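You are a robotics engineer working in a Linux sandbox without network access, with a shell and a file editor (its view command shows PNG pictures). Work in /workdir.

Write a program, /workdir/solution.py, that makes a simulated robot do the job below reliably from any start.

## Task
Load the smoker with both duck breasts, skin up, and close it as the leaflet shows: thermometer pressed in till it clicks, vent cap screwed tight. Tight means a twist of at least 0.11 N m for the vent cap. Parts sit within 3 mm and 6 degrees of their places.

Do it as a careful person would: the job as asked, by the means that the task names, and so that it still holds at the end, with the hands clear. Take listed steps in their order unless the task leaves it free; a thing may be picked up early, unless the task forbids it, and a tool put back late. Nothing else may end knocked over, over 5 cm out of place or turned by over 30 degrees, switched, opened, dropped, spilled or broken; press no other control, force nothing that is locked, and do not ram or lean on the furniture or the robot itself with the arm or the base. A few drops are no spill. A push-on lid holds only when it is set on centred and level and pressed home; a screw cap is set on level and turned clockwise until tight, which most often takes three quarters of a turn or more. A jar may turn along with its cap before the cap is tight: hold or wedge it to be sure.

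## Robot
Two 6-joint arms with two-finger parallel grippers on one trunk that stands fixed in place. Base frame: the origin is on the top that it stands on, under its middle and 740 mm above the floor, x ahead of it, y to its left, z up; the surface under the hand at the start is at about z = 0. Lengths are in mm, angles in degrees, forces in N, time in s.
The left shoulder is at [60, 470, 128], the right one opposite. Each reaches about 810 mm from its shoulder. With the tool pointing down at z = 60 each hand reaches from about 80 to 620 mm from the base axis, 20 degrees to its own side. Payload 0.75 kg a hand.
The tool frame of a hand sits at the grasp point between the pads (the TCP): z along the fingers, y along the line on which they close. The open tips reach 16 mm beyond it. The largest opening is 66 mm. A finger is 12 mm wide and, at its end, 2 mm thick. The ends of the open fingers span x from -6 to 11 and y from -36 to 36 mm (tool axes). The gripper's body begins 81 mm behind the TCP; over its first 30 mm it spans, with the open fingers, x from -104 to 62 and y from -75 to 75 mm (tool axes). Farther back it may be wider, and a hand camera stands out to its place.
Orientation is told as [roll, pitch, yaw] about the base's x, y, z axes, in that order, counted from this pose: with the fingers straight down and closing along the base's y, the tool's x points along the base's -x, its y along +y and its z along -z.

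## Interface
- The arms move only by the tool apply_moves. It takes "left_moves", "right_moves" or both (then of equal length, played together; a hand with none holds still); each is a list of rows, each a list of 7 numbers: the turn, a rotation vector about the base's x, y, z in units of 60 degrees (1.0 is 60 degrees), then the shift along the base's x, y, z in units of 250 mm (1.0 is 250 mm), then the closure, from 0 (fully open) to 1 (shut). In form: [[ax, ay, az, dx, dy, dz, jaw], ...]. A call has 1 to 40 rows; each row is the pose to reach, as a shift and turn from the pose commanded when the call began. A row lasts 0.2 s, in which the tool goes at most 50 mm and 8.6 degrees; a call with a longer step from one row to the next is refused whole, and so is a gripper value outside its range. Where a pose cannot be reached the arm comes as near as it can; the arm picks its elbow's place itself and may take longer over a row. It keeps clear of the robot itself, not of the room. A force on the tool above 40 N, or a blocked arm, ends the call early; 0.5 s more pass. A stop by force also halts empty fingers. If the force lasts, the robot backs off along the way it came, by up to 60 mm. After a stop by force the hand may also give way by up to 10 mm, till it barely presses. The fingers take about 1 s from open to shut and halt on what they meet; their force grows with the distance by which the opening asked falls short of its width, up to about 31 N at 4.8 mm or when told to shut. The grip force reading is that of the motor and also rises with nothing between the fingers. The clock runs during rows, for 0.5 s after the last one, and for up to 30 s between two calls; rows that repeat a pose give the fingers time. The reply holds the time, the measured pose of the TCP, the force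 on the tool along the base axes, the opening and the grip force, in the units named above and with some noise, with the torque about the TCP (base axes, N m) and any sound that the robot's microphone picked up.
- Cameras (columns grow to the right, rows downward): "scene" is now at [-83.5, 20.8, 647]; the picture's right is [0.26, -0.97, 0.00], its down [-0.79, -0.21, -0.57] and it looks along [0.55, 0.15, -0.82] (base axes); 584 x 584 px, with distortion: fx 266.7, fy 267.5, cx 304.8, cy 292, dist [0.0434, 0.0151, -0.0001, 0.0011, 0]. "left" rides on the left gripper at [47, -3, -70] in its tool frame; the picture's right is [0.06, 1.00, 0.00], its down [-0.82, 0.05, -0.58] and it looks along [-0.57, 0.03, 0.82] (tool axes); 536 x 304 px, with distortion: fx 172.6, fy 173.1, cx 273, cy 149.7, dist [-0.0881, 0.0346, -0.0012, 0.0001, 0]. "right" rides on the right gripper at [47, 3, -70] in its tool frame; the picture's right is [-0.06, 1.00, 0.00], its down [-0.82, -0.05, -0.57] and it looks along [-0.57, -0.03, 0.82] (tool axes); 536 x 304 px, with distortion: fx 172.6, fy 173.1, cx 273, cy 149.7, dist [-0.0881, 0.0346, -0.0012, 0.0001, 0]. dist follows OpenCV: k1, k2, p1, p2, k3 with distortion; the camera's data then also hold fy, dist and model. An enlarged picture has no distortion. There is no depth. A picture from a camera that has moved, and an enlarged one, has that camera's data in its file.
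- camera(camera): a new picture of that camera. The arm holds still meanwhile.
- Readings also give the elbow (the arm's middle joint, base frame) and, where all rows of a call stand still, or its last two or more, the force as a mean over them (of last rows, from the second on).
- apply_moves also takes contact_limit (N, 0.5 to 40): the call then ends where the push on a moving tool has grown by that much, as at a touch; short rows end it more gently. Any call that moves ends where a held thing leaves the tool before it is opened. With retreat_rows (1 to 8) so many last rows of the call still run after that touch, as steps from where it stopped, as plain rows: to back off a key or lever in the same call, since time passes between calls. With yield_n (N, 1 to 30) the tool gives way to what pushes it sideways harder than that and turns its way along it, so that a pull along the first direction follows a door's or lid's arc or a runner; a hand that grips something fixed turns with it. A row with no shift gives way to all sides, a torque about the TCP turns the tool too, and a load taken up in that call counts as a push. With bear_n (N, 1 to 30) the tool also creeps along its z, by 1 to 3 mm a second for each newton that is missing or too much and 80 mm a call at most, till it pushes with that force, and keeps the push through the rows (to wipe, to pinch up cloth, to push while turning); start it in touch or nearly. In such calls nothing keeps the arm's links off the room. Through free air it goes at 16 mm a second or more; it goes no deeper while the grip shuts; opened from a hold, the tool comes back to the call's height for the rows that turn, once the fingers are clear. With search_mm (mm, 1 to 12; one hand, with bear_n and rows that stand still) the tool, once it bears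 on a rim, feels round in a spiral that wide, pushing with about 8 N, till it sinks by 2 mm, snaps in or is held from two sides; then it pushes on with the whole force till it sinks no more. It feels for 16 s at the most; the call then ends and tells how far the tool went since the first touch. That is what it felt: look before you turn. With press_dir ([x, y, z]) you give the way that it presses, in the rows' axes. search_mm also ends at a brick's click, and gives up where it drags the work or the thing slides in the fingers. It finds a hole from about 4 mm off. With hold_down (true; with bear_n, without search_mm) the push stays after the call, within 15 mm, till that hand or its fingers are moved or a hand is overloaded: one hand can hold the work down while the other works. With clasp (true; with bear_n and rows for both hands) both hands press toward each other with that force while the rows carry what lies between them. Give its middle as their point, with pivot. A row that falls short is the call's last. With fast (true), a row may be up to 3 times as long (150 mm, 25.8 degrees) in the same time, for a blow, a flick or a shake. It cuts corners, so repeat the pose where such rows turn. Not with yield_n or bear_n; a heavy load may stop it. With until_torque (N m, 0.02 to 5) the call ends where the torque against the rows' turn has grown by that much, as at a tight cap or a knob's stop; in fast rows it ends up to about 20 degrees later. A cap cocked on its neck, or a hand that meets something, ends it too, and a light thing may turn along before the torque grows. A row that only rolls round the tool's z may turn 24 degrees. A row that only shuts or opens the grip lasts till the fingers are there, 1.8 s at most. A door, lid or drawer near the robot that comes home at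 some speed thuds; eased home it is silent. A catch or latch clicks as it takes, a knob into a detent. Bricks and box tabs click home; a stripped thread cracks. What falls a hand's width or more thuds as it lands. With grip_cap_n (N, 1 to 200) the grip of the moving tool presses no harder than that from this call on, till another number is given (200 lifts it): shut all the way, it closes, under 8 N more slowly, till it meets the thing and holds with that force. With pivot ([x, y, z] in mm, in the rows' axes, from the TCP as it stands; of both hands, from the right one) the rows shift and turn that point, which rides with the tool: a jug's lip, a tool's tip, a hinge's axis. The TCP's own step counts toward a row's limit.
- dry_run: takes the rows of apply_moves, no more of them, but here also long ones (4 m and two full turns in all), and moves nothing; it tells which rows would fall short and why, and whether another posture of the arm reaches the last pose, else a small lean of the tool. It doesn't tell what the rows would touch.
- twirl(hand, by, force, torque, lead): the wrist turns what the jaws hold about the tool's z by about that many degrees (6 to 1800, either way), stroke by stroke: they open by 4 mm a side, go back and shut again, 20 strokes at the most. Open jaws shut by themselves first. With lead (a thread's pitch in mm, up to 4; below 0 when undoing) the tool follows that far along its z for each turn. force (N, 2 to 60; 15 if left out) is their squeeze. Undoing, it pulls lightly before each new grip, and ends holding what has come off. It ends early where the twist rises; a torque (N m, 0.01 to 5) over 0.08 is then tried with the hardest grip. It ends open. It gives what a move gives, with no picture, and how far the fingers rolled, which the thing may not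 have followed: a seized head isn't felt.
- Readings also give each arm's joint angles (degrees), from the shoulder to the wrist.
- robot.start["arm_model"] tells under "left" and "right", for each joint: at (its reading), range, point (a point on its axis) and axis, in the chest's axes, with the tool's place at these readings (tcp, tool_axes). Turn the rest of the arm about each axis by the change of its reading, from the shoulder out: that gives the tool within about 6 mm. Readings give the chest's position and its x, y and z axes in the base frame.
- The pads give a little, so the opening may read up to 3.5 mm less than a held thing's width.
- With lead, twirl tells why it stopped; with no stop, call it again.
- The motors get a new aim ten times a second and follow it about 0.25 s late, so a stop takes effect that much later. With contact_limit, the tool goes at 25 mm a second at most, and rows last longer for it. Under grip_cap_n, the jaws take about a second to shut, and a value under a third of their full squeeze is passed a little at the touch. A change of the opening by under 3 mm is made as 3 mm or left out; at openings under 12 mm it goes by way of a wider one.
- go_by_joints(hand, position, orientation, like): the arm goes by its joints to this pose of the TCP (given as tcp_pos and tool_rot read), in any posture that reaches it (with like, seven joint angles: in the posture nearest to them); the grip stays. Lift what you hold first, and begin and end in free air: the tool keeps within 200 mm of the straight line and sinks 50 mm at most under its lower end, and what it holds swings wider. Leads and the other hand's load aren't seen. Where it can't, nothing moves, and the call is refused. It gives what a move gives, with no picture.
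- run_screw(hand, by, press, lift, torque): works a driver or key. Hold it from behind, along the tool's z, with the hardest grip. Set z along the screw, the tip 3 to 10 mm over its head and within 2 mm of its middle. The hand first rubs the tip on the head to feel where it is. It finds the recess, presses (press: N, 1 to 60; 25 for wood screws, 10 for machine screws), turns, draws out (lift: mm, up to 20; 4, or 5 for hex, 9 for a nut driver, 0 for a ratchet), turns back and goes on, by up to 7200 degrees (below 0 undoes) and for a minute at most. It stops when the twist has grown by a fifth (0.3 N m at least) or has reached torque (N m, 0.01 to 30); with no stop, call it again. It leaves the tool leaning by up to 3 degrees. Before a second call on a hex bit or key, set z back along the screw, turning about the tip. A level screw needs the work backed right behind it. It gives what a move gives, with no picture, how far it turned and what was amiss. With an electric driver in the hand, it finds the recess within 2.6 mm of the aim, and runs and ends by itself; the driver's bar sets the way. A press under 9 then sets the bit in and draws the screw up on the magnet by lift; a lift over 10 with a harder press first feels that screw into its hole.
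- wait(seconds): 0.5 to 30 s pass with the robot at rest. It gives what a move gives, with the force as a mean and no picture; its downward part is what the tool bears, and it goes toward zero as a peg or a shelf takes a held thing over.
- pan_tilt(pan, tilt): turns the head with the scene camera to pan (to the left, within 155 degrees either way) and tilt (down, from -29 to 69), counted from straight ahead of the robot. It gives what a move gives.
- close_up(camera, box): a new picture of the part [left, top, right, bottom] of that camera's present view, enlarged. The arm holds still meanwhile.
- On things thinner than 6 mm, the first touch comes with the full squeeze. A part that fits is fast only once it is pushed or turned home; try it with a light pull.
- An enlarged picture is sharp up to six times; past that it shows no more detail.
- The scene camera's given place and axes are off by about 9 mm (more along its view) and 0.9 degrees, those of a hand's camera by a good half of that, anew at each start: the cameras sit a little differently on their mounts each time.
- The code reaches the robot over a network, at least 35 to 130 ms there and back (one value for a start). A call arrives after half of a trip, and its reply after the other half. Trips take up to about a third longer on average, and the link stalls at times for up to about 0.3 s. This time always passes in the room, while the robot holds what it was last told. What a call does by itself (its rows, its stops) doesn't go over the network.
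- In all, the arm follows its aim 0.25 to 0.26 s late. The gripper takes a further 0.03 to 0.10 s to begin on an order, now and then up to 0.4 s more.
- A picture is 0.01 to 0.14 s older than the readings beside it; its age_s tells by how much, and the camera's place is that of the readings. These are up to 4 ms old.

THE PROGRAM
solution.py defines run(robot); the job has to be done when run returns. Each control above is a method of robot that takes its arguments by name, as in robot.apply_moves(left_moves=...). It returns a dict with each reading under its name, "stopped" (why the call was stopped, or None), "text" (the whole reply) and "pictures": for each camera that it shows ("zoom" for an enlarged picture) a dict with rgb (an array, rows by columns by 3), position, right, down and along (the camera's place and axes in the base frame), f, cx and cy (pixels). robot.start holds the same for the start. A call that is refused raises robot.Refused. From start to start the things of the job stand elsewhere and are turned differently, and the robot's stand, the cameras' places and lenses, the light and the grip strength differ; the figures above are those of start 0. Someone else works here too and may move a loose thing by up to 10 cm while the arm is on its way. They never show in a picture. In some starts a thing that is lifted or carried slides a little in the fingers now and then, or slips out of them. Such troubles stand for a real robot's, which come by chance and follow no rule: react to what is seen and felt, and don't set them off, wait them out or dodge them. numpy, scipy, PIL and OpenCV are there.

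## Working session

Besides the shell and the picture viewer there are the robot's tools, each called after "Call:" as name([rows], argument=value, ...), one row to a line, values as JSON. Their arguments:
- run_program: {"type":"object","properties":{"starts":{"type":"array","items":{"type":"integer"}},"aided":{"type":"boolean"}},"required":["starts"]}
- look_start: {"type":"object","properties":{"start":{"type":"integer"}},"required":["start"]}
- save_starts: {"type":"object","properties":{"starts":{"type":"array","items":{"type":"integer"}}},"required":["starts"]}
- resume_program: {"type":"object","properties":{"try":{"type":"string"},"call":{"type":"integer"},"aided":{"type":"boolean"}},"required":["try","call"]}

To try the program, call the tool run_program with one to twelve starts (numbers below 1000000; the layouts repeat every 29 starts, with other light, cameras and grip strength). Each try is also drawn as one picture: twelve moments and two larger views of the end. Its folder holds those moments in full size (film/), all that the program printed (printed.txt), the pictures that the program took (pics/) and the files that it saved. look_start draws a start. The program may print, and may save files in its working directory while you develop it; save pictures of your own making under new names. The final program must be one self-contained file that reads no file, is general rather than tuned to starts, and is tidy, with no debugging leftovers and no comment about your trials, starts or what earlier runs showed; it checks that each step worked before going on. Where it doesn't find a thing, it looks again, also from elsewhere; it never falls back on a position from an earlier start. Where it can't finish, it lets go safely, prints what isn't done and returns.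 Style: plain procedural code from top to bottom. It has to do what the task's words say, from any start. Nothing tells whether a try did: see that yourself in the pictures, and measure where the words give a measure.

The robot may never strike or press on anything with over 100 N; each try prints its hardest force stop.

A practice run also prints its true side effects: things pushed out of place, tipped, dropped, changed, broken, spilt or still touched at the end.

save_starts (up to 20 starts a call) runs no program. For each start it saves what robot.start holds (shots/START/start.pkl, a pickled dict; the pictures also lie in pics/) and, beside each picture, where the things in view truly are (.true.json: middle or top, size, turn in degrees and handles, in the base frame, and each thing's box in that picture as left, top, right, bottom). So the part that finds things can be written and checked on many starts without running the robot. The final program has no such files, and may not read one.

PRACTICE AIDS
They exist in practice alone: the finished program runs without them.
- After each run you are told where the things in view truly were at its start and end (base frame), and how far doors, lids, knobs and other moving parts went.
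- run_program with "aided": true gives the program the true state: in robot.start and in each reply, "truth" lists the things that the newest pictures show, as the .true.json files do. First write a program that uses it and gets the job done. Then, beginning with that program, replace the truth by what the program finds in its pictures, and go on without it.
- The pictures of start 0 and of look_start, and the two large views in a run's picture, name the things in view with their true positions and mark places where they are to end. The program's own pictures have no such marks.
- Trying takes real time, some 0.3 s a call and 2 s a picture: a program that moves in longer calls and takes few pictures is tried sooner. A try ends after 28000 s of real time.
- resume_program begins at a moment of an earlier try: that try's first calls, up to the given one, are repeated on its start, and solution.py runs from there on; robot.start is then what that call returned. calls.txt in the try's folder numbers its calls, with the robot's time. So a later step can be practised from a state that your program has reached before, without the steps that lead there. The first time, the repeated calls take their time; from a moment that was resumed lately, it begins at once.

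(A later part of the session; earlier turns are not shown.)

```bash
cd /workdir/dev; cat src/10_base.py src/20_shapes.py src/30_belief.py
```

```text
"""Loads the stovetop smoker and closes it in the order that its leaflet shows.

Parts are found by fitting their edges to the pictures. One Kalman filter holds the parts' poses
together with the errors of the arms and cameras, so every picture also calibrates the robot.
Lengths are in mm, angles in degrees, poses are 4 x 4 matrices.
"""
import itertools

import cv2
import numpy as np

HANDS = ('left', 'right')
PARTS = ('pan', 'cup', 'puck', 'tray', 'rack', 'duck1', 'duck2', 'lid', 'thermometer', 'cap')
state = {}
inv, norm = np.linalg.inv, np.linalg.norm


# ---------------------------------------------------------------- poses

def turn(x=0.0, y=0.0, z=0.0):
    T = np.eye(4)
    T[:3, :3] = cv2.Rodrigues(np.radians([x, y, z]))[0]
    return T


def shift(x=0.0, y=0.0, z=0.0):
    T = np.eye(4)
    T[:3, 3] = x, y, z
    return T


def twist(d):
    return shift(*d[:3]) @ turn(*d[3:])


def untwist(T):
    return np.r_[T[:3, 3], np.degrees(cv2.Rodrigues(T[:3, :3])[0].ravel())]


def apart(A, B):
    """The distance and the angle between two poses."""
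    d = untwist(inv(A) @ B)
    return norm(d[:3]), norm(d[3:])


def carry(T, points):
    return points @ T[:3, :3].T + T[:3, 3]


def unit(v):
    return v / (norm(v, axis=-1, keepdims=True) + 1e-9)


def tilt_of(T):
    return np.degrees(np.arccos(np.clip(T[2, 2], -1, 1)))


def yaw_of(T):
    return np.degrees(np.arctan2(T[1, 0] - T[0, 1], T[0, 0] + T[1, 1]))


DOWN = np.diag([-1.0, 1.0, -1.0, 1.0])


# ---------------------------------------------------------------- arms

SHOULDER = {'left': np.array([60.0, 470.0, 128.0]), 'right': np.array([60.0, -470.0, 128.0])}
UPPER_ARM, FOREARM, HAND, ELBOW_BEND = 305.9, 300.0, 199.8, 11.3


def links(hand, q):
    """Poses of the elbow, the wrist and the tool."""
    elbow = shift(*SHOULDER[hand]) @ turn(z=q[0]) @ turn(y=q[1] + ELBOW_BEND) @ shift(z=UPPER_ARM)
    wrist = elbow @ turn(y=q[2] - ELBOW_BEND) @ shift(z=FOREARM) @ turn(z=q[3])
    return elbow, wrist, wrist @ turn(y=q[4]) @ turn(z=q[5]) @ shift(z=HAND)


def joints(hand, T):
    w = T[:3, 3] - HAND * T[:3, 2] - SHOULDER[hand]
    span = np.clip(norm(w), 50, UPPER_ARM + FOREARM - 0.01)
    base = np.degrees(np.arctan2(w[1], w[0]))
    upper = np.degrees(np.arctan2(np.hypot(w[0], w[1]), w[2])
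                       - np.arccos((UPPER_ARM ** 2 + span ** 2 - FOREARM ** 2) / (2 * UPPER_ARM * span)))
    bend = 180 - np.degrees(np.arccos((UPPER_ARM ** 2 + FOREARM ** 2 - span ** 2) / (2 * UPPER_ARM * FOREARM)))
    M = (turn(z=base) @ turn(y=upper + bend)).T @ T
    wrist = np.degrees([np.arctan2(M[1, 2], M[0, 2]), np.arccos(np.clip(M[2, 2], -1, 1)), np.arctan2(M[2, 1], -M[2, 0])])
    return np.r_[base, upper - ELBOW_BEND, bend + ELBOW_BEND, wrist]


def read_pose(reply, hand):
    roll, pitch, yaw = reply[hand + '_tool_rot']
    return shift(*reply[hand + '_tcp_pos']) @ turn(z=yaw) @ turn(y=pitch) @ turn(x=roll) @ DOWN


# ---------------------------------------------------------------- shapes
# A part's frame lies in the middle of its foot. A solid is (round, x, y, a, b, bottom, top, wall).
# An edge sample is a point, its direction and a radius: with a radius it is a rod's outline.

def block(a, b, bottom, top, wall=0.0, x=0.0, y=0.0):
    return False, x, y, a, b, bottom, top, wall


def drum(r, bottom, top, wall=0.0, x=0.0, b=None):
    return True, x, 0.0, r, b or r, bottom, top, wall


def line(a, b, count, radius=0.0):
    a, b = np.array(a, float), np.array(b, float)
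    t = (np.arange(count)[:, None] + 0.5) / count
    return np.c_[a + t * (b - a), np.tile(unit(b - a), (count, 1)), np.full(count, radius)]


def rod(a, b, count, radius):
    return np.vstack([line(a, b, count, radius), line(b, a, count, radius)])


def oval(a, z, count=36, x=0.0, b=None, power=2.0, radius=0.0):
    b = b or a
    t = np.linspace(0, 2 * np.pi, 721)
    curve = np.c_[np.cos(t), np.sin(t)]
    curve = curve / (abs(curve) ** power).sum(1, keepdims=True) ** (1 / power) * [a, b]
    length = np.r_[0, np.cumsum(norm(np.diff(curve, axis=0), axis=1))]
    i = np.searchsorted(length, (np.arange(count) + 0.5) / count * length[-1])
    return np.c_[curve[i] + [x, 0], np.full(count, z), unit(curve[i + 1] - curve[i - 1]), np.zeros(count), np.full(count, radius)]


def frame(a, b, z, radius=0.0, corner=10.0):
    sides = [line((s * (corner - a), -s * b, z), (s * (a - corner), -s * b, z), 18, radius) for s in (1, -1)]
    ends = [line((s * a, s * (corner - b), z), (s * a, s * (b - corner), z), 14, radius) for s in (1, -1)]
    return np.vstack(sides + ends)


def bead(a, b, top, radius):
    return np.vstack([frame(a - radius, b - radius, top - radius, s * radius) for s in (1, -1)])


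def upright(r, bottom, top, count=4, x=0.0, y=0.0):
    return rod((x, y, bottom), (x, y, top), count, r)


VENT, GROMMET = -88.3, 98.5
ROUND = ('cup', 'puck', 'cap', 'thermometer')
SOLIDS = {
    'pan': [block(119.8, 82.3, 0, 92.8, 2.4), block(118, 80, 0, 4), drum(33, 4, 9, 4.2),
            *[block(8.4, 79, 4, 30.2, x=s * 108.8) for s in (1, -1)],
            *[block(11, 35, 73, 79.3, x=s * 131) for s in (1, -1)]],
    'cup': [drum(28, 0, 15.5, 3.2), drum(26, 0, 5)],
    'puck': [drum(23.4, 0, 19)],
    'tray': [block(112.8, 75.1, 0, 11.5, 2.2), block(112, 74, 0, 3), drum(8.8, 3, 20)],
    'rack': [block(5, 22, 46, 56)],
    'duck': [drum(27, 4, 13.5, b=60.3), drum(22, 0, 19, b=53), drum(14, 19, 26, b=40)],
    'lid': [block(120, 82.5, 7, 10.7), block(116, 78.5, 0, 7), drum(18.3, 21.5, 36), drum(9, 10, 22), drum(10.5, 10, 25, 3.7, VENT),
            drum(10, 10, 16, 7, GROMMET)],
    'cap': [drum(15.8, 0, 16.7)],
    'thermometer': [drum(22, 39, 49.7), drum(9, 33, 39), drum(2.4, 2, 33)],
    'holder': [drum(13, 0, 34)],
}
EDGES = {
    'pan': [bead(120, 82.5, 94, 1.3), frame(120, 82.5, 0), frame(100.4, 79.6, 4),
            oval(28.8, 4), oval(28.8, 8), oval(33, 4), oval(33, 10.5),
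            *[line((s * x, -60, 30.2), (s * x, 60, 30.2), 14) for s in (1, -1) for x in (100.2, 116.7)],
            *[line((s * 142, -26, 79.3), (s * 142, 26, 79.3), 8) for s in (1, -1)]],
    'cup': [oval(28, 15.7), oval(24.5, 14.9), oval(24.5, 5), oval(28, 0), upright(28, 1, 15)],
    'puck': [oval(23.4, 19), oval(23.4, 0), upright(23.4, 1, 18)],
    'tray': [bead(113, 75.3, 12.8, 1.3), frame(109.7, 72, 3.5), frame(112.6, 74.9, 0),
             oval(7.8, 20, 20, radius=1), oval(8.8, 3, 20), upright(8.8, 4, 19)],
    'rack': [bead(101.4, 65.6, 25.3, 2), rod((0, -20, 51.3), (0, 20, 51.3), 12, 5.7),
             *[rod((x, -55, 23.3), (x, 55, 23.3), 4, 1.3) for x in (np.arange(10) - 4.5) * 18.2],
             *[upright(2, 2, 19, 3, x, y) for x in (-99, 99) for y in (-55, 55)]],
    'duck': [oval(27.3, 13.5, 72, b=60.6, power=2.4), oval(27.3, 5.3, 40, b=60.6, power=2.4)],
    'lid': [frame(120, 82.5, 10.7), frame(120, 82.5, 7), oval(16.5, 35.3, 28, radius=2), oval(18.5, 21.8, 28), upright(18.5, 23, 34),
            oval(10.6, 25, 16, VENT), oval(6.7, 25.3, 16, VENT), oval(10.6, 10.7, 16, VENT),
            oval(10.1, 17, 16, GROMMET), oval(2.7, 16, 10, GROMMET), oval(10, 10.7, 16, GROMMET)],
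    'cap': [oval(15.8, 16.7), oval(15.8, 0), upright(15.8, 1, 15)],
    'thermometer': [oval(22, 49.7), oval(22, 39), oval(19.8, 50), upright(22, 40, 49, 3), oval(9, 33, 16), upright(2.45, 6, 31, 10)],
    'holder': [oval(13, 34, 24), oval(13, 0, 24), upright(13, 2, 32, 8)],
}
EDGES = {kind: np.vstack(pieces) for kind, pieces in EDGES.items()}


def kind_of(name):
    return name.rstrip('12')


def middle_of(kind):
    return np.array([0, 0, (EDGES[kind][:, 2].min() + EDGES[kind][:, 2].max()) / 2])


def size_of(kind):
    return norm(EDGES[kind][:, :3] - middle_of(kind), axis=1).max()


def finger_edges(width):
    pairs = (((7, 0, 16.3), (-1.3, 0, 16), 6), ((7.3, 1.6, 16.3), (12.9, 13.4, -10.9), 14), ((-2.4, 0, 15.9), (-17.2, 4.1, -24.9), 14))
    return np.vstack([line(*[(x, s * (width / 2 + y), z) for x, y, z in (a, b)], count) for s in (1, -1) for a, b, count in pairs])


FINGER = np.array([(8.1, 0, 16.3), (-2.4, 0, 16), (7.3, 1.6, 16.3), (-2.4, 1.6, 16), (12.9, 13.4, -11), (-11, 13.4, -11),
                   (20, 22, -50), (-26, 22, -50), (20, 6, -50), (-26, 6.6, -50), (18, 24, -64), (18, 6, -64)])
CARRIAGE = np.array([(30, 12, -45), (30, 60, -45), (0, 25, -55), (0, 60, -55)])


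def fingers(width, shape=FINGER):
    return [(shape + [0, width / 2, 0]) * [1, s, 1] for s in (1, -1)]


GRIPPER = [block(30, 75, -112, -81), block(26, 23, -140, -81, x=-80), block(10, 10, -92, -66, x=53), block(36, 32, -200, -112)]
BALL = unit(np.array([p for p in itertools.product((-1.0, 0.0, 1.0), repeat=3) if any(p)]))


def corners(solid):
    _, x, y, a, b, bottom, top, _ = solid
    return np.array(list(itertools.product((x - a, x + a), (y - b, y + b), (bottom, top))))


def distance(solids, points):
    """How far points are from the solids; below zero inside them."""
    least = np.full(len(points), np.inf)
    for is_round, x, y, a, b, bottom, top, wall in solids:
        flat = abs(points[:, :2] - [x, y])
        side = (norm(flat / [a, b], axis=1) - 1) * min(a, b) if is_round else (flat - [a, b]).max(1)
        side = np.maximum(side, -side - wall) if wall else side
        least = np.minimum(least, np.maximum(side, np.maximum(bottom - points[:, 2], points[:, 2] - top)))
    return least


def passage(is_round, a, b, start, ray):
    """Where rays enter and leave an upright prism of endless height, as fractions of their length."""
    o, d = start[:2] / [a, b], ray[:, :2] / [a, b]
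    if is_round:
        square = (d * d).sum(1) + 1e-12
        middle = -(d @ o) / square
        half = np.sqrt(np.maximum(middle ** 2 - (o @ o - 1) / square, 0))
        return middle - half, middle + half
    near, far = (-np.sign(d + 1e-12) - o) / (d + 1e-12), (np.sign(d + 1e-12) - o) / (d + 1e-12)
    return near.max(1), far.min(1)


def hidden(solids, eye, points):
    """Which points the solids hide from the eye."""
    ray = points - eye
    depth = np.zeros(len(points))
    for is_round, x, y, a, b, bottom, top, wall in solids:
        start = eye - [x, y, 0]
        levels = (np.array([[bottom + 0.3], [top - 0.3]]) - eye[2]) / (ray[:, 2] + 1e-9)
        low, high = np.maximum(levels.min(0), 0), np.minimum(levels.max(0), 1)
        for sign, inset in ((1, 0.3), (-1, wall - 0.3))[:2 if wall else 1]:
            enter, leave = passage(is_round, a - inset, b - inset, start, ray)
            depth += sign * np.maximum(np.minimum(leave, high) - np.maximum(enter, low), 0)
    return depth * norm(ray, axis=1) > 0.6


def outline(edges, eye):
    """The points and directions of edge samples as seen from the eye."""
    points, along, radius = edges[:, :3], edges[:, 3:6], edges[:, 6:]
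    back = eye - points
    back = back - along * (back * along).sum(1, keepdims=True)
    lean = np.clip(abs(radius) / norm(back, axis=1, keepdims=True), 0, 1)
    return points + radius * np.sqrt(1 - lean ** 2) * unit(np.cross(along, back)) + abs(radius) * lean * unit(back), along


# ---------------------------------------------------------------- belief
# An arm's errors are its joints' offsets, their play, their sag under its own weight, their sag under
# a load and its base's place.

PLAY = np.array([0.25, 0.15, 0.2, 0.25, 0.25, 0.15])
PLAY_TRAVEL = np.array([1.5, 8.0, 8.0, 1.5, 2.0, 2.0])
SPREAD = {**{hand: np.r_[0.9, 0.9, 0.9, 2.2, 2.2, 2.2, PLAY, 0.5, 0.5, 0.4, 0.4, 0.0, 1.5, 1.5, 1.0] for hand in HANDS},
          **{hand + ' camera': np.r_[4.5, 4.5, 4.5, 0.4, 0.4, 0.4] for hand in HANDS},
          'scene camera': np.r_[5.0, 5.0, 10.0, 0.7, 0.7, 0.7],
          **{name: np.ones(6) for name in PARTS}}
ENDS = np.cumsum([len(spread) for spread in SPREAD.values()])
SLOT = {name: np.arange(end - len(spread), end) for (name, spread), end in zip(SPREAD.items(), ENDS)}
FIT_NOISE = np.array([0.25, 0.25, 0.3, 0.15, 0.15, 0.1])


def camera_pose(picture):
    T = shift(*picture['position'])
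    u, _, v = np.linalg.svd(np.array([picture['right'], picture['down'], picture['along']]).T)
    T[:3, :3] = u @ v
    return T


def begin(robot):
    start = robot.start
    state.clear()
    state.update(robot=robot, reply=start, lens=start['pictures'], head=camera_pose(start['pictures']['scene']),
                 errors=np.zeros(ENDS[-1]), cover=np.diag(np.concatenate(list(SPREAD.values())) ** 2),
                 poses={}, parent={}, fitted=set(), fallen=set(), fixtures={}, heard=[], failures=[], before=None,
                 random=np.random.default_rng(0),
                 drive={hand: dict(jaw=0.0, weight=0.0, emptied=False, rub=np.ones(6)) for hand in HANDS},
                 q={hand: joints(hand, read_pose(start, hand)) for hand in HANDS},
                 mount={hand: inv(read_pose(start, hand)) @ camera_pose(start['pictures'][hand]) for hand in HANDS})


def joint_errors(hand, q, errors):
    e = errors[SLOT[hand]]
    elbow, wrist, tool = links(hand, q)
    outward = np.array([np.cos(np.radians(q[0])), np.sin(np.radians(q[0])), 0])
    weight = np.cross(tool[:3, 2], [0, 0, -1])
    wrist_levers = [weight @ wrist[:3, 2], weight @ wrist[:3, 1]]
    reaches = [(a[:3, 3] - b) @ outward / 300 for a, b in ((wrist, SHOULDER[hand]), (tool, SHOULDER[hand]), (tool, elbow[:3, 3]))]
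    sag = e[12:16] * [reaches[0] - 1.3, reaches[2] - 1, *wrist_levers] + e[16] * np.r_[reaches[1:], 2 * np.array(wrist_levers)]
    return e[:6] + e[6:12] + np.r_[0, sag, 0]


def where(name, errors=None):
    """The believed true pose of a hand, a camera or a part."""
    errors = state['errors'] if errors is None else errors
    e = errors[SLOT[name]]
    if name in HANDS:
        q = state['q'][name]
        return shift(*e[17:]) @ links(name, q + joint_errors(name, q, errors))[2]
    if name == 'scene camera':
        return state['head'] @ twist(e)
    if name.endswith('camera'):
        hand = name.split()[0]
        return where(hand, errors) @ state['mount'][hand] @ twist(e)
    own = state['poses'][name] @ twist(e)
    return where(state['parent'][name], errors) @ own if state['parent'][name] else own


def holder(name):
    return state['parent'].get(name) if state['parent'].get(name) in HANDS else None


def load_of(hand):
    return [name for name in state['poses'] if holder(name) == hand]


def lineage(name):
    """A thing and all that carries it."""
    parent = name.split()[0] if name.endswith('camera') else state['parent'].get(name)
    return {name} | (lineage(parent) if parent in SLOT else set())


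def forget(slots):
    state['errors'][slots] = state['cover'][slots] = state['cover'][:, slots] = 0


def loosen(name, spread):
    """Trust a part's pose less: along its carrier's axes, and about the fingertips if it is held."""
    own = state['poses'][name]
    pivot = shift(z=8) if holder(name) else shift(*own[:3, 3])
    root = np.array([untwist(inv(own) @ pivot @ twist(d) @ inv(pivot) @ own) for d in np.diag(spread) / 100]).T * 100
    state['cover'][np.ix_(SLOT[name], SLOT[name])] += root @ root.T


def set_part(name, T, spread, parent=None):
    """Believe anew that a part is at T: in a hand, on another part or loose."""
    if holder(name):
        expect_load(holder(name), 0.0)
    state['poses'][name] = inv(where(parent)) @ T if parent else T
    state['parent'][name] = parent
    forget(SLOT[name])
    loosen(name, spread)


def expect_load(hand, weight):
    slot = SLOT[hand][16]
    forget(slot)
    state['errors'][slot], state['cover'][slot, slot], state['drive'][hand]['weight'] = 0.04 * weight, (0.024 * weight) ** 2, weight


def note_joints(hand, q):
    keep = np.exp(-abs(q - state['q'][hand]) / PLAY_TRAVEL)
    i = SLOT[hand][6:12]
    state['q'][hand] = q
    state['errors'][i] *= keep
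    state['cover'][i] *= keep[:, None]
    state['cover'][:, i] *= keep
    state['cover'][i, i] += (1 - keep ** 2) * PLAY ** 2


def relation(viewer, name):
    """The pose of one thing in the frame of another, and its derivative by the errors."""
    T = inv(where(viewer)) @ where(name)
    slope = np.zeros((6, ENDS[-1]))
    for key in lineage(viewer) ^ lineage(name):
        for i in SLOT[key]:
            errors = state['errors'].copy()
            errors[i] += 0.1
            slope[:, i] = untwist(inv(T) @ inv(where(viewer, errors)) @ where(name, errors)) / 0.1
    return T, slope


def learn(slope, root, change, precision):
    """Take in a fit, which is told in units of its prior's spread (root)."""
    gain = state['cover'] @ slope.T @ inv(root).T
    state['errors'] += gain @ change
    state['cover'] -= gain @ (np.eye(6) - inv(precision)) @ gain.T
    for name in state['poses']:
        state['poses'][name] = state['poses'][name] @ twist(state['errors'][SLOT[name]])
        state['errors'][SLOT[name]] = 0


def assume_level(name, carrier, z):
    """Believe that a part rests level at this height on its carrier."""
    T, slope = relation(carrier, name)
    root = np.linalg.cholesky(slope @ state['cover'] @ slope.T + np.eye(6) * 1e-3)
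    spread = np.array([1e3, 1e3, 0.4, 0.25, 0.25, 1e3])
    miss = untwist(inv(T) @ shift(*T[:2, 3], z) @ turn(z=yaw_of(T))) / spread
    weight = root / spread[:, None]
    precision = np.eye(6) + weight.T @ weight
    learn(slope, root, np.linalg.solve(precision, weight.T @ miss), precision)
```

```bash
cd /workdir/dev; cat src/40_fit.py src/45_find.py
```

```text
# ---------------------------------------------------------------- fitting edges to pictures

FAR = 1e4


def project(picture, points):
    return points[..., :2] / np.maximum(points[..., 2:], 1) * picture['f'] + [picture['cx'], picture['cy']]


def gradients(picture):
    if 'gradients' not in picture:
        image = cv2.GaussianBlur(np.log(picture['rgb'].astype(np.float32) + 20), (0, 0), 0.9)
        picture['gradients'] = cv2.Sobel(image, -1, 1, 0, scale=1 / 8), cv2.Sobel(image, -1, 0, 1, scale=1 / 8)
    return picture['gradients']


def robot_mask(picture, camera, covers=()):
    """For each pixel, from which depth on the robot or these clouds of points fill it."""
    mask, lumps = np.full(picture['rgb'].shape[:2], FAR, np.float32), list(covers)
    view = inv(where(camera + ' camera'))
    for hand in HANDS:
        tool = where(hand)
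        width = state['reply'][hand + '_width']
        lumps += [carry(tool, finger) for finger in fingers(width) + fingers(width, CARRIAGE)]
        if hand != camera:
            elbow, wrist, _ = links(hand, state['q'][hand])
            bones = SHOULDER[hand] * [1, 1, 0], SHOULDER[hand], elbow[:3, 3], wrist[:3, 3], carry(tool, np.array([0, 0, -130]))
            lumps += [carry(tool, corners(solid)) for solid in GRIPPER]
            lumps += [np.vstack([a + BALL * r, b + BALL * r]) for a, b, r in zip(bones, bones[1:], (70, 45, 48, 48))]
    for points in sorted((carry(view, lump) for lump in lumps), key=lambda points: -points[:, 2].min()):
        ahead = points[points[:, 2] > 5]
        if len(ahead) > 2:
            cv2.fillConvexPoly(mask, cv2.convexHull(np.clip(project(picture, ahead), -2e4, 2e4).astype(np.int32)), points[:, 2].min())
    return cv2.erode(mask, np.ones((7, 7), np.uint8))


def edge_candidates(picture, pixels, normals, reach):
    """The strongest edges across each sample: their offsets in pixels and their weights."""
    steps = np.arange(-reach - 1, reach + 2)
    tangents = normals[:, ::-1] * [1, -1]
    gx = gy = 0
    for side in (-2, 0, 2):
        grid = ((pixels + side * tangents)[:, None] + steps[:, None] * normals[:, None]).astype(np.float32)
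        gx, gy = (g + cv2.remap(image, grid, None, cv2.INTER_LINEAR) / 3 for g, image in zip((gx, gy), gradients(picture)))
    across, along = (norm(gx * v[:, :1, None] + gy * v[:, 1:, None], axis=2) / 1.73 for v in (normals, tangents))
    a, b, c = across[:, :-2], across[:, 1:-1], across[:, 2:]
    strength = np.where((b > a) & (b >= c), np.maximum(b - 2 * along[:, 1:-1], 0), 0)
    offsets = steps[1:-1] + np.clip(0.5 * (a - c) / np.minimum(a - 2 * b + c, -1e-9), -0.5, 0.5)
    best = np.argsort(-strength, 1)[:, :8]
    strength = np.take_along_axis(strength, best, 1)
    return np.take_along_axis(offsets, best, 1), strength ** 2 / (strength ** 2 + 0.015 ** 2)


def guesses(slopes, offsets, weights, blur, start, count=600):
    """Likely pose changes, each grown from a few edges drawn at random."""
    random, rows = state['random'], np.arange(count)
    mean, cover = np.tile(-start, (count, 1)), np.tile(np.eye(6), (count, 1, 1))
    odds = weights.max(1) + 1e-6
    for _ in range(10):
        i = random.choice(len(slopes), count, p=odds / odds.sum())
        gain = np.einsum('hab,hb->ha', cover, slopes[i])
        variance = (gain * slopes[i]).sum(1) + blur ** 2
        miss = offsets[i] - (slopes[i] * mean).sum(1, keepdims=True)
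        merit = np.log(weights[i] + 1e-9) - 0.5 * miss ** 2 / variance[:, None] + random.gumbel(size=miss.shape)
        k = merit.argmax(1)
        trust = (merit[rows, k] > -3.5) / variance
        mean += gain * (miss[rows, k] * trust)[:, None]
        cover -= gain[:, :, None] * gain[:, None] * trust[:, None, None]
    some = slice(None, None, max(1, len(slopes) // 150))
    miss = offsets[some] - (mean @ slopes[some].T)[:, :, None]
    support = (weights[some] * np.exp(-0.5 * (miss / (1.5 * blur)) ** 2)).max(2).sum(1) * some.step
    return list(mean[np.argsort(((mean + start) ** 2).sum(1) - support)[:12]])


def polish(slopes, offsets, weights, blur, start, change):
    rows = np.arange(len(slopes))
    for _ in range(6):
        miss = offsets - (slopes @ change)[:, None]
        match = weights * np.exp(-0.5 * (miss / blur) ** 2)
        k = match.argmax(1)
        support = match[rows, k]
        pull = slopes.T * support / (2 * blur) ** 2
        precision = pull @ slopes + np.eye(6)
        change = change + np.linalg.solve(precision, pull @ miss[rows, k] - change - start)
    return support.sum() - ((change + start) ** 2).sum(), change, support, precision


def samples(picture, edges, solids, screens, T):
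    """The edge samples of a thing at T (camera frame) that the picture shows: points, pixels and normals."""
    eye = inv(T)[:3, 3]
    points, along = outline(edges, eye)
    seen = carry(T, points)
    pixels = project(picture, seen)
    size = np.array(picture['rgb'].shape[1::-1])
    ok = (seen[:, 2] > 20) & (pixels > 3).all(1) & (pixels < size - 4).all(1) & ~hidden(solids, eye, points)
    for other_solids, other in screens:
        ok &= ~hidden(other_solids, inv(other)[:3, 3], carry(inv(other), seen))
    if 'mask' in picture:
        ok[ok] = picture['mask'][pixels[ok, 1].astype(int), pixels[ok, 0].astype(int)] > seen[ok, 2]
    tangents = unit(project(picture, carry(T, points[ok] + 0.2 * along[ok])) - pixels[ok])
    return points[ok], pixels[ok], tangents[:, ::-1] * [-1, 1]


def fit(views, T, root, solids=(), screens=(), rounds=((True, 2.5), (True, 1.6), (False, 1.2), (False, 0.9))):
    """Fit a thing near T to views (picture, edges). Gives its change, that one's precision and each sample's support."""
    total, precision, support = np.zeros(6), np.eye(6), np.zeros(0)
    for wide, blur in rounds:
        now = T @ twist(root @ total)
        found = []
        for picture, edges in views:
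            points, pixels, normals = samples(picture, edges, solids, screens, now)
            if len(points) >= 8:
                moved = [project(picture, carry(T @ twist(root @ (total + step)), points)) for step in np.eye(6) * 0.02]
                slopes = ((np.array(moved) - pixels) * normals).sum(2).T / 0.02
                grain = np.hypot(1, 0.22 * picture['f'] / carry(now, points)[:, 2:])
                reach = int(min(60, 2.5 * norm(slopes, axis=1).mean() * wide + 5 * grain.mean()))
                offsets, weights = edge_candidates(picture, pixels, normals, reach)
                found.append((slopes / grain, offsets / grain, weights))
        if not found:
            return np.zeros(6), np.eye(6), np.zeros(0)
        data = [np.vstack(column) for column in zip(*found)]
        trials = [np.zeros(6)] + (guesses(*data, blur, total) if wide else [])
        _, change, support, precision = max((polish(*data, blur, total, trial) for trial in trials), key=lambda result: result[0])
        total = total + change
    return total, precision, support


def snap(camera, box=None):
    """A new picture without distortion, of the whole view or a part of it."""
    height, width = state['lens'][camera]['rgb'].shape[:2]
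    box = np.clip(box if box is not None else [0, 0, width, height], 0, [width, height] * 2)
    picture = dict(state['robot'].close_up(camera=camera, box=[int(v) for v in box])['pictures']['zoom'])
    if camera == 'scene':
        state['head'] = camera_pose(picture)
    return picture


def snap_around(camera, points, margin):
    """A picture that is enlarged round these points."""
    lens = state['lens'][camera]
    size = np.array(lens['rgb'].shape[1::-1])
    seen = carry(inv(where(camera + ' camera')), (points[:, None] + BALL * margin).reshape(-1, 3))
    pixels = np.clip(project(lens, seen), 0, size)
    low, high = pixels.min(0), pixels.max(0)
    half = size / 2 * np.clip(((high - low) / size).max(), 1 / 6, 1)
    middle = np.clip((low + high) / 2, half, size - half)
    return snap(camera, np.r_[middle - half, middle + half])


def screens_for(name, viewer):
    view = inv(where(viewer))
    return [(SOLIDS[kind_of(other)], view @ where(other)) for other in state['poses'] if other != name]


def measure(picture, camera, name):
    """Fit a part to a picture and believe the result if its edges are there. Gives None if it is out of sight."""
    viewer, kind = camera + ' camera', kind_of(name)
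    if 'mask' not in picture:
        picture['mask'] = robot_mask(picture, camera)
    T, slope = relation(viewer, name)
    root = np.linalg.cholesky(slope @ state['cover'] @ slope.T + np.diag(FIT_NOISE ** 2))
    change, precision, support = fit([(picture, EDGES[kind])], T, root, SOLIDS[kind], screens_for(name, viewer))
    if len(support) < 10:
        return None
    if support.mean() < 0.42 + 4 / len(support) or norm(change) > 5.5:
        return False if len(support) >= 30 else None
    learn(slope, root, change, precision)
    return True


def look(camera, *names):
    """Look at parts with a camera, and tell for each whether it is about where it was expected."""
    picture = snap_around(camera, np.vstack([carry(where(name), EDGES[kind_of(name)][::4, :3]) for name in names]), 18)
    answers = []
    for name in names:
        seen = measure(picture, camera, name)
        if seen is False:
            loosen(name, [4, 0.3, 4, 1, 9, 3] if holder(name) else [5, 5, 0, 0, 0, 3] if name == 'pan' else [5, 5, 3, 3, 3, 4])
            seen = measure(picture, camera, name)
        answers.append(seen)
    return answers


def measure_fingers(hand, views):
    T, slope = relation(hand + ' camera', hand)
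    root = np.linalg.cholesky(slope @ state['cover'] @ slope.T + np.diag(FIT_NOISE ** 2) / 4)
    change, precision, support = fit(views, T, root, rounds=((True, 4), (True, 2.5), (True, 1.5), (False, 1.2), (False, 0.9)))
    if support.mean() < 0.6:
        return False
    learn(slope, root, change, precision)
    return True


# ---------------------------------------------------------------- finding parts

CELL = 2.0
GRID = np.stack(np.meshgrid(np.arange(-40, 720, CELL), np.arange(-720, 800, CELL), indexing='ij'), -1)
BOARD = 9.0
ROBOT_PARTS = [(True, 0, 0, 50, 50, 0, 700, 0), *[(True, 50, y, r, r, 0, top, 0) for y in (-470, 470) for r, top in ((110, 180), (95, 280))]]
# Per kind: the height and the outline of its rim, the step of the search in yaw, its colour and that one's weight.
RIMS = {'pan': (93, frame(119, 81.5, 0), 3, 'grey', 0.1), 'lid': (10, frame(120, 82.5, 0), 3, 'green', 1.0),
        'tray': (12, frame(112, 74.3, 0), 3, 'grey', 0.1), 'rack': (24, EDGES['rack'][:128], 3, 'grey', 0.0),
        'duck': (14, oval(27.5, 0, 64, b=61, power=2.3), 9, 'light', 0.6), 'cup': (15, oval(26.7, 0), 180, 'grey', 0.1),
        'puck': (19, oval(23.4, 0), 180, 'yellow', 0.6), 'cap': (16, oval(15.8, 0), 180, 'yellow', 0.6),
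        'thermometer': (30, oval(22, 0), 180, 'white', 1.0), 'holder': (34, oval(13, 0), 180, 'light', 0.5)}
MARKS = {'lid': ('red', oval(6.5, 17, 8, GROMMET)), 'thermometer': ('grey', line((0, 0, 3), (0, 0, 50), 10)), 'cup': ('grey', oval(14, 5, 8)),
         'puck': ('yellow', oval(14, 19, 12)), 'cap': ('yellow', oval(13, 12, 12))}
LEANS = {'cup': 14, 'puck': 18, 'cap': 26}
FALLEN_SLACK = np.array([9.0, 9.0, 12.0, 7.0, 7.0, 4.0])


def survey():
    """Enlarged pictures of the whole table from the head."""
    lens = state['lens']['scene']
    ends = np.array([(x, y, z) for x, z in ((-10, 0), (620, 70)) for y in (-680, 780)])
    pixels = np.clip(project(lens, carry(inv(where('scene camera')), ends)), 0, lens['rgb'].shape[1::-1])
    size = 0.75 * lens['f']
    starts = [np.linspace(low, high - size, int((high - low) / (0.85 * size)) + 1) for low, high in zip(pixels.min(0), pixels.max(0))]
    return [snap('scene', [x, y, x + size, y + size]) for y in starts[1] for x in starts[0]]


def shade(image, colour):
    """How much of a colour there is in log colours."""
    r, g, b = np.moveaxis(image, -1, 0)
    ramps = {'grey': (0.25 - np.ptp(image, axis=-1)) / 0.15, 'green': (g - np.maximum(r, b) - 0.1) / 0.12,
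             'yellow': (np.minimum(r, g) - b - 0.28) / 0.25, 'blue': (b - np.maximum(r, g) - 0.1) / 0.1, 'red': (r - g - 0.3) / 0.3}
    return np.clip(ramps[colour], 0, 1) if colour in ramps else g if colour == 'light' else image.min(-1)


def mosaic(pictures, camera, seen, covers=()):
    """The pictures' log colours at a grid of points (camera frame), and where neither the robot nor the covers are in the way."""
    total, weight = np.zeros(seen.shape, np.float32), np.zeros(seen.shape[:2], np.float32)
    for picture in pictures:
        mask = robot_mask(picture, camera, covers)
        x, y = cv2.split(project(picture, seen).astype(np.float32))
        share = np.clip(np.minimum(np.minimum(x, mask.shape[1] - 1 - x), np.minimum(y, mask.shape[0] - 1 - y)), 0, 40)
        share *= (seen[..., 2] > 40) & (cv2.remap(mask, x, y, cv2.INTER_NEAREST) == FAR)
        image = cv2.remap(np.log(cv2.blur(picture['rgb'], (3, 3)).astype(np.float32) + 20), x, y, cv2.INTER_LINEAR)
        both = (share > 0) & (weight > 0)
        if both.sum() > 100:
            image += np.median(total[both] / weight[both, None] - image[both], 0)
        total += image * share[..., None]
        weight += share
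    return total / np.maximum(weight, 1e-6)[..., None], weight > 0


def plan_view(pictures, camera, z, covers=()):
    """The pictures laid on the level z, and where they show neither the robot, the towel nor the covers."""
    seen = carry(inv(where(camera + ' camera')), np.dstack([GRID, np.full(GRID.shape[:2], z)]))
    image, known = mosaic(pictures, camera, seen, covers)
    towel = cv2.morphologyEx((shade(image, 'blue') > 0.5).astype(np.uint8), cv2.MORPH_OPEN, np.ones((3, 3), np.uint8))
    return image, known & (cv2.morphologyEx(towel, cv2.MORPH_CLOSE, np.ones((9, 9), np.uint8)) == 0)


def edge_field(image, known, former=None):
    """The edges' directions as doubled angles, each as long as its edge is clear. Those of a former image are left out."""
    def slopes_of(layers):
        return cv2.Sobel(layers, -1, 0, 1, scale=1 / 8) + 1j * cv2.Sobel(layers, -1, 1, 0, scale=1 / 8)

    slopes = slopes_of(image)
    field = (slopes ** 2).mean(2) * cv2.erode(known.astype(np.uint8), np.ones((3, 3), np.uint8))
    if former is not None:
        field *= norm(slopes_of(image - former), axis=2) > 0.55 * norm(slopes, axis=2)
    return (np.dstack([field.real, field.imag]) / (abs(field) + 0.035 ** 2)[..., None]).astype(np.float32)


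def sweep(kind, image, known):
    """The likeliest places of a kind's rim in a plan view: (score, x and y, yaw)."""
    _, rim, yaw_step, colour, emphasis = RIMS[kind]
    tint = shade(image, colour)
    layers = np.dstack([edge_field(image, known), np.where(known, tint, np.median(tint[known]))]).astype(np.float32)
    stride = 2 if yaw_step < 180 else 1
    layers, grid = cv2.GaussianBlur(layers, (0, 0), 0.6 * stride)[::stride, ::stride], GRID[::stride, ::stride]
    half = int((norm(rim[:, :2], axis=1).max() + 16) / CELL / stride)
    layers = cv2.copyMakeBorder(layers, *[half] * 4, cv2.BORDER_REPLICATE)
    best, yaws = np.full(grid.shape[:2], -9.0), np.zeros(grid.shape[:2])
    for yaw in range(0, 180, yaw_step):
        cells = np.round(carry(turn(z=yaw), rim[:, :3])[:, :2] / CELL / stride).astype(np.int32) + half
        across = -(carry(turn(z=yaw), rim[:, 3:6]) @ [1, 1j, 0]) ** 2
        stencil = np.zeros((2 * half + 1, 2 * half + 1, 3), np.float32)
        np.add.at(stencil, tuple(cells.T), np.c_[across.real, across.imag, 0 * across.real] / len(rim))
        inside = cv2.fillConvexPoly(np.zeros(stencil.shape[:2], np.uint8), cv2.convexHull(cells[:, ::-1].copy()), 1)
        around = cv2.dilate(inside, np.ones((3, 3), np.uint8), iterations=6 // stride) - inside
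        depth = cv2.distanceTransform(inside, cv2.DIST_L2, 3)
        stencil[..., 2] = emphasis * (depth / depth.sum() - around / around.sum())
        score = cv2.matchTemplate(layers, stencil, cv2.TM_CCORR)
        best, yaws = np.maximum(best, score), np.where(score > best, yaw, yaws)
    best[distance(ROBOT_PARTS, np.c_[grid.reshape(-1, 2), np.ones(best.size)]).reshape(best.shape) < 5] = -9
    places = []
    for _ in range(5):
        i = np.unravel_index(best.argmax(), best.shape)
        places.append((best[i], grid[i], yaws[i]))
        best[norm(grid - grid[i], axis=2) < 25] = -9
    return places


def attitudes(kind, yaw):
    """The ways in which a part may lie on a level top, with its rim's middle on the z axis: (pose, that middle's height)."""
    middle = 44.4 if kind == 'thermometer' else RIMS[kind][0]
    ways = [(turn(z=yaw + flip), middle) for flip in (0, 180)[:1 + (kind == 'lid')]]
    if kind in LEANS:
        ways += [(turn(z=azimuth) @ turn(y=LEANS[kind]), middle) for azimuth in range(0, 360, 72)]
    if kind == 'thermometer':
        ways += [(turn(y=180), 5.3)] + [(turn(z=azimuth) @ turn(y=61), 21.8) for azimuth in range(0, 360, 30)]
    return [(way @ shift(z=-middle), height) for way, height in ways]


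def slack(kind):
    """How little is known of a part's pose where it was first seen."""
    lean = {'pan': 0.15, 'lid': 2.5, 'tray': 2, 'rack': 2, 'duck': 4, 'holder': 0.5}.get(kind, 7)
    return np.array([5, 5, 4, lean, lean, 4 * (RIMS[kind][2] < 180) + 0.1])


def off_centre(picture, point):
    """By how many pixels a point (camera frame) lies outside a picture."""
    half = np.array(picture['rgb'].shape[1::-1]) / 2
    return (abs(project(picture, point) - half) - half).max()


def best_pose(name, pictures, camera, starts, spread):
    """Fit a part from each of these starts (bonus, pose). Gives the best fit's worth and pose."""
    kind, view, results = kind_of(name), inv(where(camera + ' camera')), [(-np.inf, 0.0, None)]
    screens = screens_for(name, camera + ' camera')
    for picture in pictures:
        picture['mask'] = robot_mask(picture, camera)
    for bonus, T in starts:
        nearest = sorted(pictures, key=lambda picture: off_centre(picture, carry(view @ T, middle_of(kind))))
        change, _, support = fit([(picture, EDGES[kind]) for picture in nearest[:4 if RIMS[kind][2] < 9 else 1]], view @ T, np.diag(spread),
                                 SOLIDS[kind], screens, ((True, 2.2), (True, 1.5), (False, 1.0)))
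        worth = (support.sum() - 0.5 * change @ change) / (len(support) + 12) - 0.08 * (T[2, 2] < 0.99)
        T = T @ twist(spread * change)
        if kind in MARKS:
            marks = carry(view @ T, MARKS[kind][1][:, :3])
            picture = min(pictures, key=lambda picture: off_centre(picture, marks.mean(0)))
            colours = cv2.remap(picture['rgb'], project(picture, marks)[None].astype(np.float32), None, cv2.INTER_LINEAR)
            worth -= 0.25 * (1 - shade(np.log(colours + 20.0), MARKS[kind][0]).mean())
        results.append((worth + bonus, worth, T))
    return max(results, key=lambda result: result[0])[1:]


def covers_for(names, camera):
    """Clouds of points on these known things, which are not to be mistaken for others."""
    eye = where(camera + ' camera')
    clouds = [carry(where(name), outline(EDGES[kind_of(name)], (inv(where(name)) @ eye)[:3, 3])[0]) for name in names if name in state['poses']]
    fixtures = [state['fixtures'][name] for name in names if name in state['fixtures']]
    return clouds + [carry(T, np.vstack([corners(solid) for solid in solids])) for solids, T in fixtures]


def along_sight(camera, point, z):
    """The point at the height z that a camera sees in line with this one."""
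    eye = where(camera + ' camera')[:3, 3]
    return eye + (point - eye) * (z - eye[2]) / (point[2] - eye[2])


def detect(name, pictures, camera, covered, level=BOARD / 2, middle=(0, 0), radius=2000):
    """The worth and the pose of the best match for a part that stands on a level top, in pictures from one place."""
    kind = kind_of(name)
    z = RIMS[kind][0] + level
    image, known = plan_view(pictures, camera, z, covers_for([other for other in covered if other != name], camera))
    known &= norm(GRID - middle[:2], axis=2) < radius
    places = sweep(kind, image, known) if known.sum() > 200 else []
    starts = [(0.3 * score, shift(*along_sight(camera, np.r_[place, z], level + height)) @ way)
              for score, place, yaw in places if score > 0.6 * places[0][0] for way, height in attitudes(kind, yaw)]
    return best_pose(name, pictures, camera, starts, slack(kind) + [0, 0, 0, 1, 1, 0])


def facing(direction):
    """The least turn that takes the z axis to this direction."""
    x, y, z = direction
    return turn(*unit(np.array([-y, x, 0])) * np.degrees(np.arctan2(np.hypot(x, y), z)))


def tumbles(kind):
    """All the turns that a part may have after a fall."""
    step, steepest = (20, 90 if kind == 'puck' else 180) if kind in ROUND else (11, 45)
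    leans = [turn(tilt * np.cos(azimuth), tilt * np.sin(azimuth)) for tilt in range(0, steepest + 1, step)
             for azimuth in np.linspace(0, 2 * np.pi, int(360 * np.sin(np.radians(tilt)) / step) + 1, endpoint=False)]
    return [lean @ turn(z=yaw) for lean in leans for yaw in np.arange(0, 180, 180 if kind in ROUND else 650 / size_of(kind))]


def hunt(name, pictures, camera, point, radius, former=None):
    """The worth and the pose of the best match for a part that fell near a point, however it lies."""
    kind, eye = kind_of(name), where(camera + ' camera')
    ray, cell = carry(inv(eye), point), 1 + size_of(kind) / 45
    view, half = eye @ facing(ray), int((radius + size_of(kind)) / cell)
    steps = np.arange(-2 * half, 2 * half + 1) * cell / 2
    seen = carry(facing(ray), np.dstack([*np.meshgrid(steps, steps), np.full((len(steps), len(steps)), norm(ray))]))
    field = edge_field(*mosaic(pictures, camera, seen), former and mosaic(former, camera, seen)[0])
    field = cv2.GaussianBlur(field, (0, 0), 1.3)[::2, ::2]
    lens, matches = dict(rgb=field, f=norm(ray) / cell, cx=half, cy=half), []
    for way, level in itertools.product(tumbles(kind), (0, 32, 64, 96) if off_pan(point) < radius else (0, 32)):
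        way = way @ shift(*-middle_of(kind))
        height = level + BOARD / 2 - carry(way, EDGES[kind][:, :3])[:, 2].min()
        T = inv(view) @ shift(*along_sight(camera, point, height)) @ way
        _, pixels, normals = samples(lens, EDGES[kind][::1 + len(EDGES[kind]) // 200], SOLIDS[kind], (), T)
        if len(pixels) > 10 and height < 150:
            cells, across = np.round(pixels).astype(int), (normals @ [1j, 1]) ** 2
            corner = cells.min(0)
            stencil = np.zeros((*np.ptp(cells, axis=0)[::-1] + 1, 2), np.float32)
            np.add.at(stencil, tuple((cells - corner).T[::-1]), np.c_[across.real, across.imag])
            _, score, _, place = cv2.minMaxLoc(cv2.matchTemplate(field, stencil, cv2.TM_CCORR))
            T = view @ facing(np.r_[place - corner, lens['f']]) @ T
            middle = carry(T, middle_of(kind))
            matches.append((score / (len(pixels) + 20), shift(*along_sight(camera, middle, height) - middle) @ T))
    starts = []
    for score, T in sorted(matches, key=lambda match: -match[0]):
        if len(starts) < 12 and all(sum(apart(T, other)) > 25 for _, other in starts):
            starts.append((score, T))
    starts += [(score, T @ turn(z=180)) for score, T in starts if kind == 'lid']
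    return best_pose(name, pictures, camera, starts, FALLEN_SLACK)


def map_table(pictures):
    """Note where the table is seen and where it is bare, and the leaflet, which leans back from its foot."""
    image, known = plan_view(pictures, 'scene', 0)
    warmth = cv2.blur(image[..., 0] - image[..., 1], (3, 3))
    state['seen'], state['bare'] = known, known & (warmth > 0.5 * np.median(warmth[known & (GRID[..., 0] < 200)]))
    image, known = plan_view(pictures, 'scene', 0, covers_for(['pan'], 'scene'))
    white, far = shade(image, 'white') * (shade(image, 'grey') > 0), known & (GRID[..., 0] > 580)
    _, labels = cv2.connectedComponents((known & (white > np.percentile(white[far], 90) - 0.25)).astype(np.uint8))
    cells = GRID[labels == np.bincount(labels[far & (labels > 0)]).argmax()]
    foot = np.percentile(cells[:, 0], 1)
    ends = np.percentile(cells[cells[:, 0] < foot + 40, 1], [0, 100])
    steps = [block(45, max(np.ptp(ends) / 2, 210) + 5, z, z + 92, x=40 + z / 3) for z in (0, 92, 184)]
    state['fixtures']['leaflet'] = steps, shift(foot, ends.mean())
```

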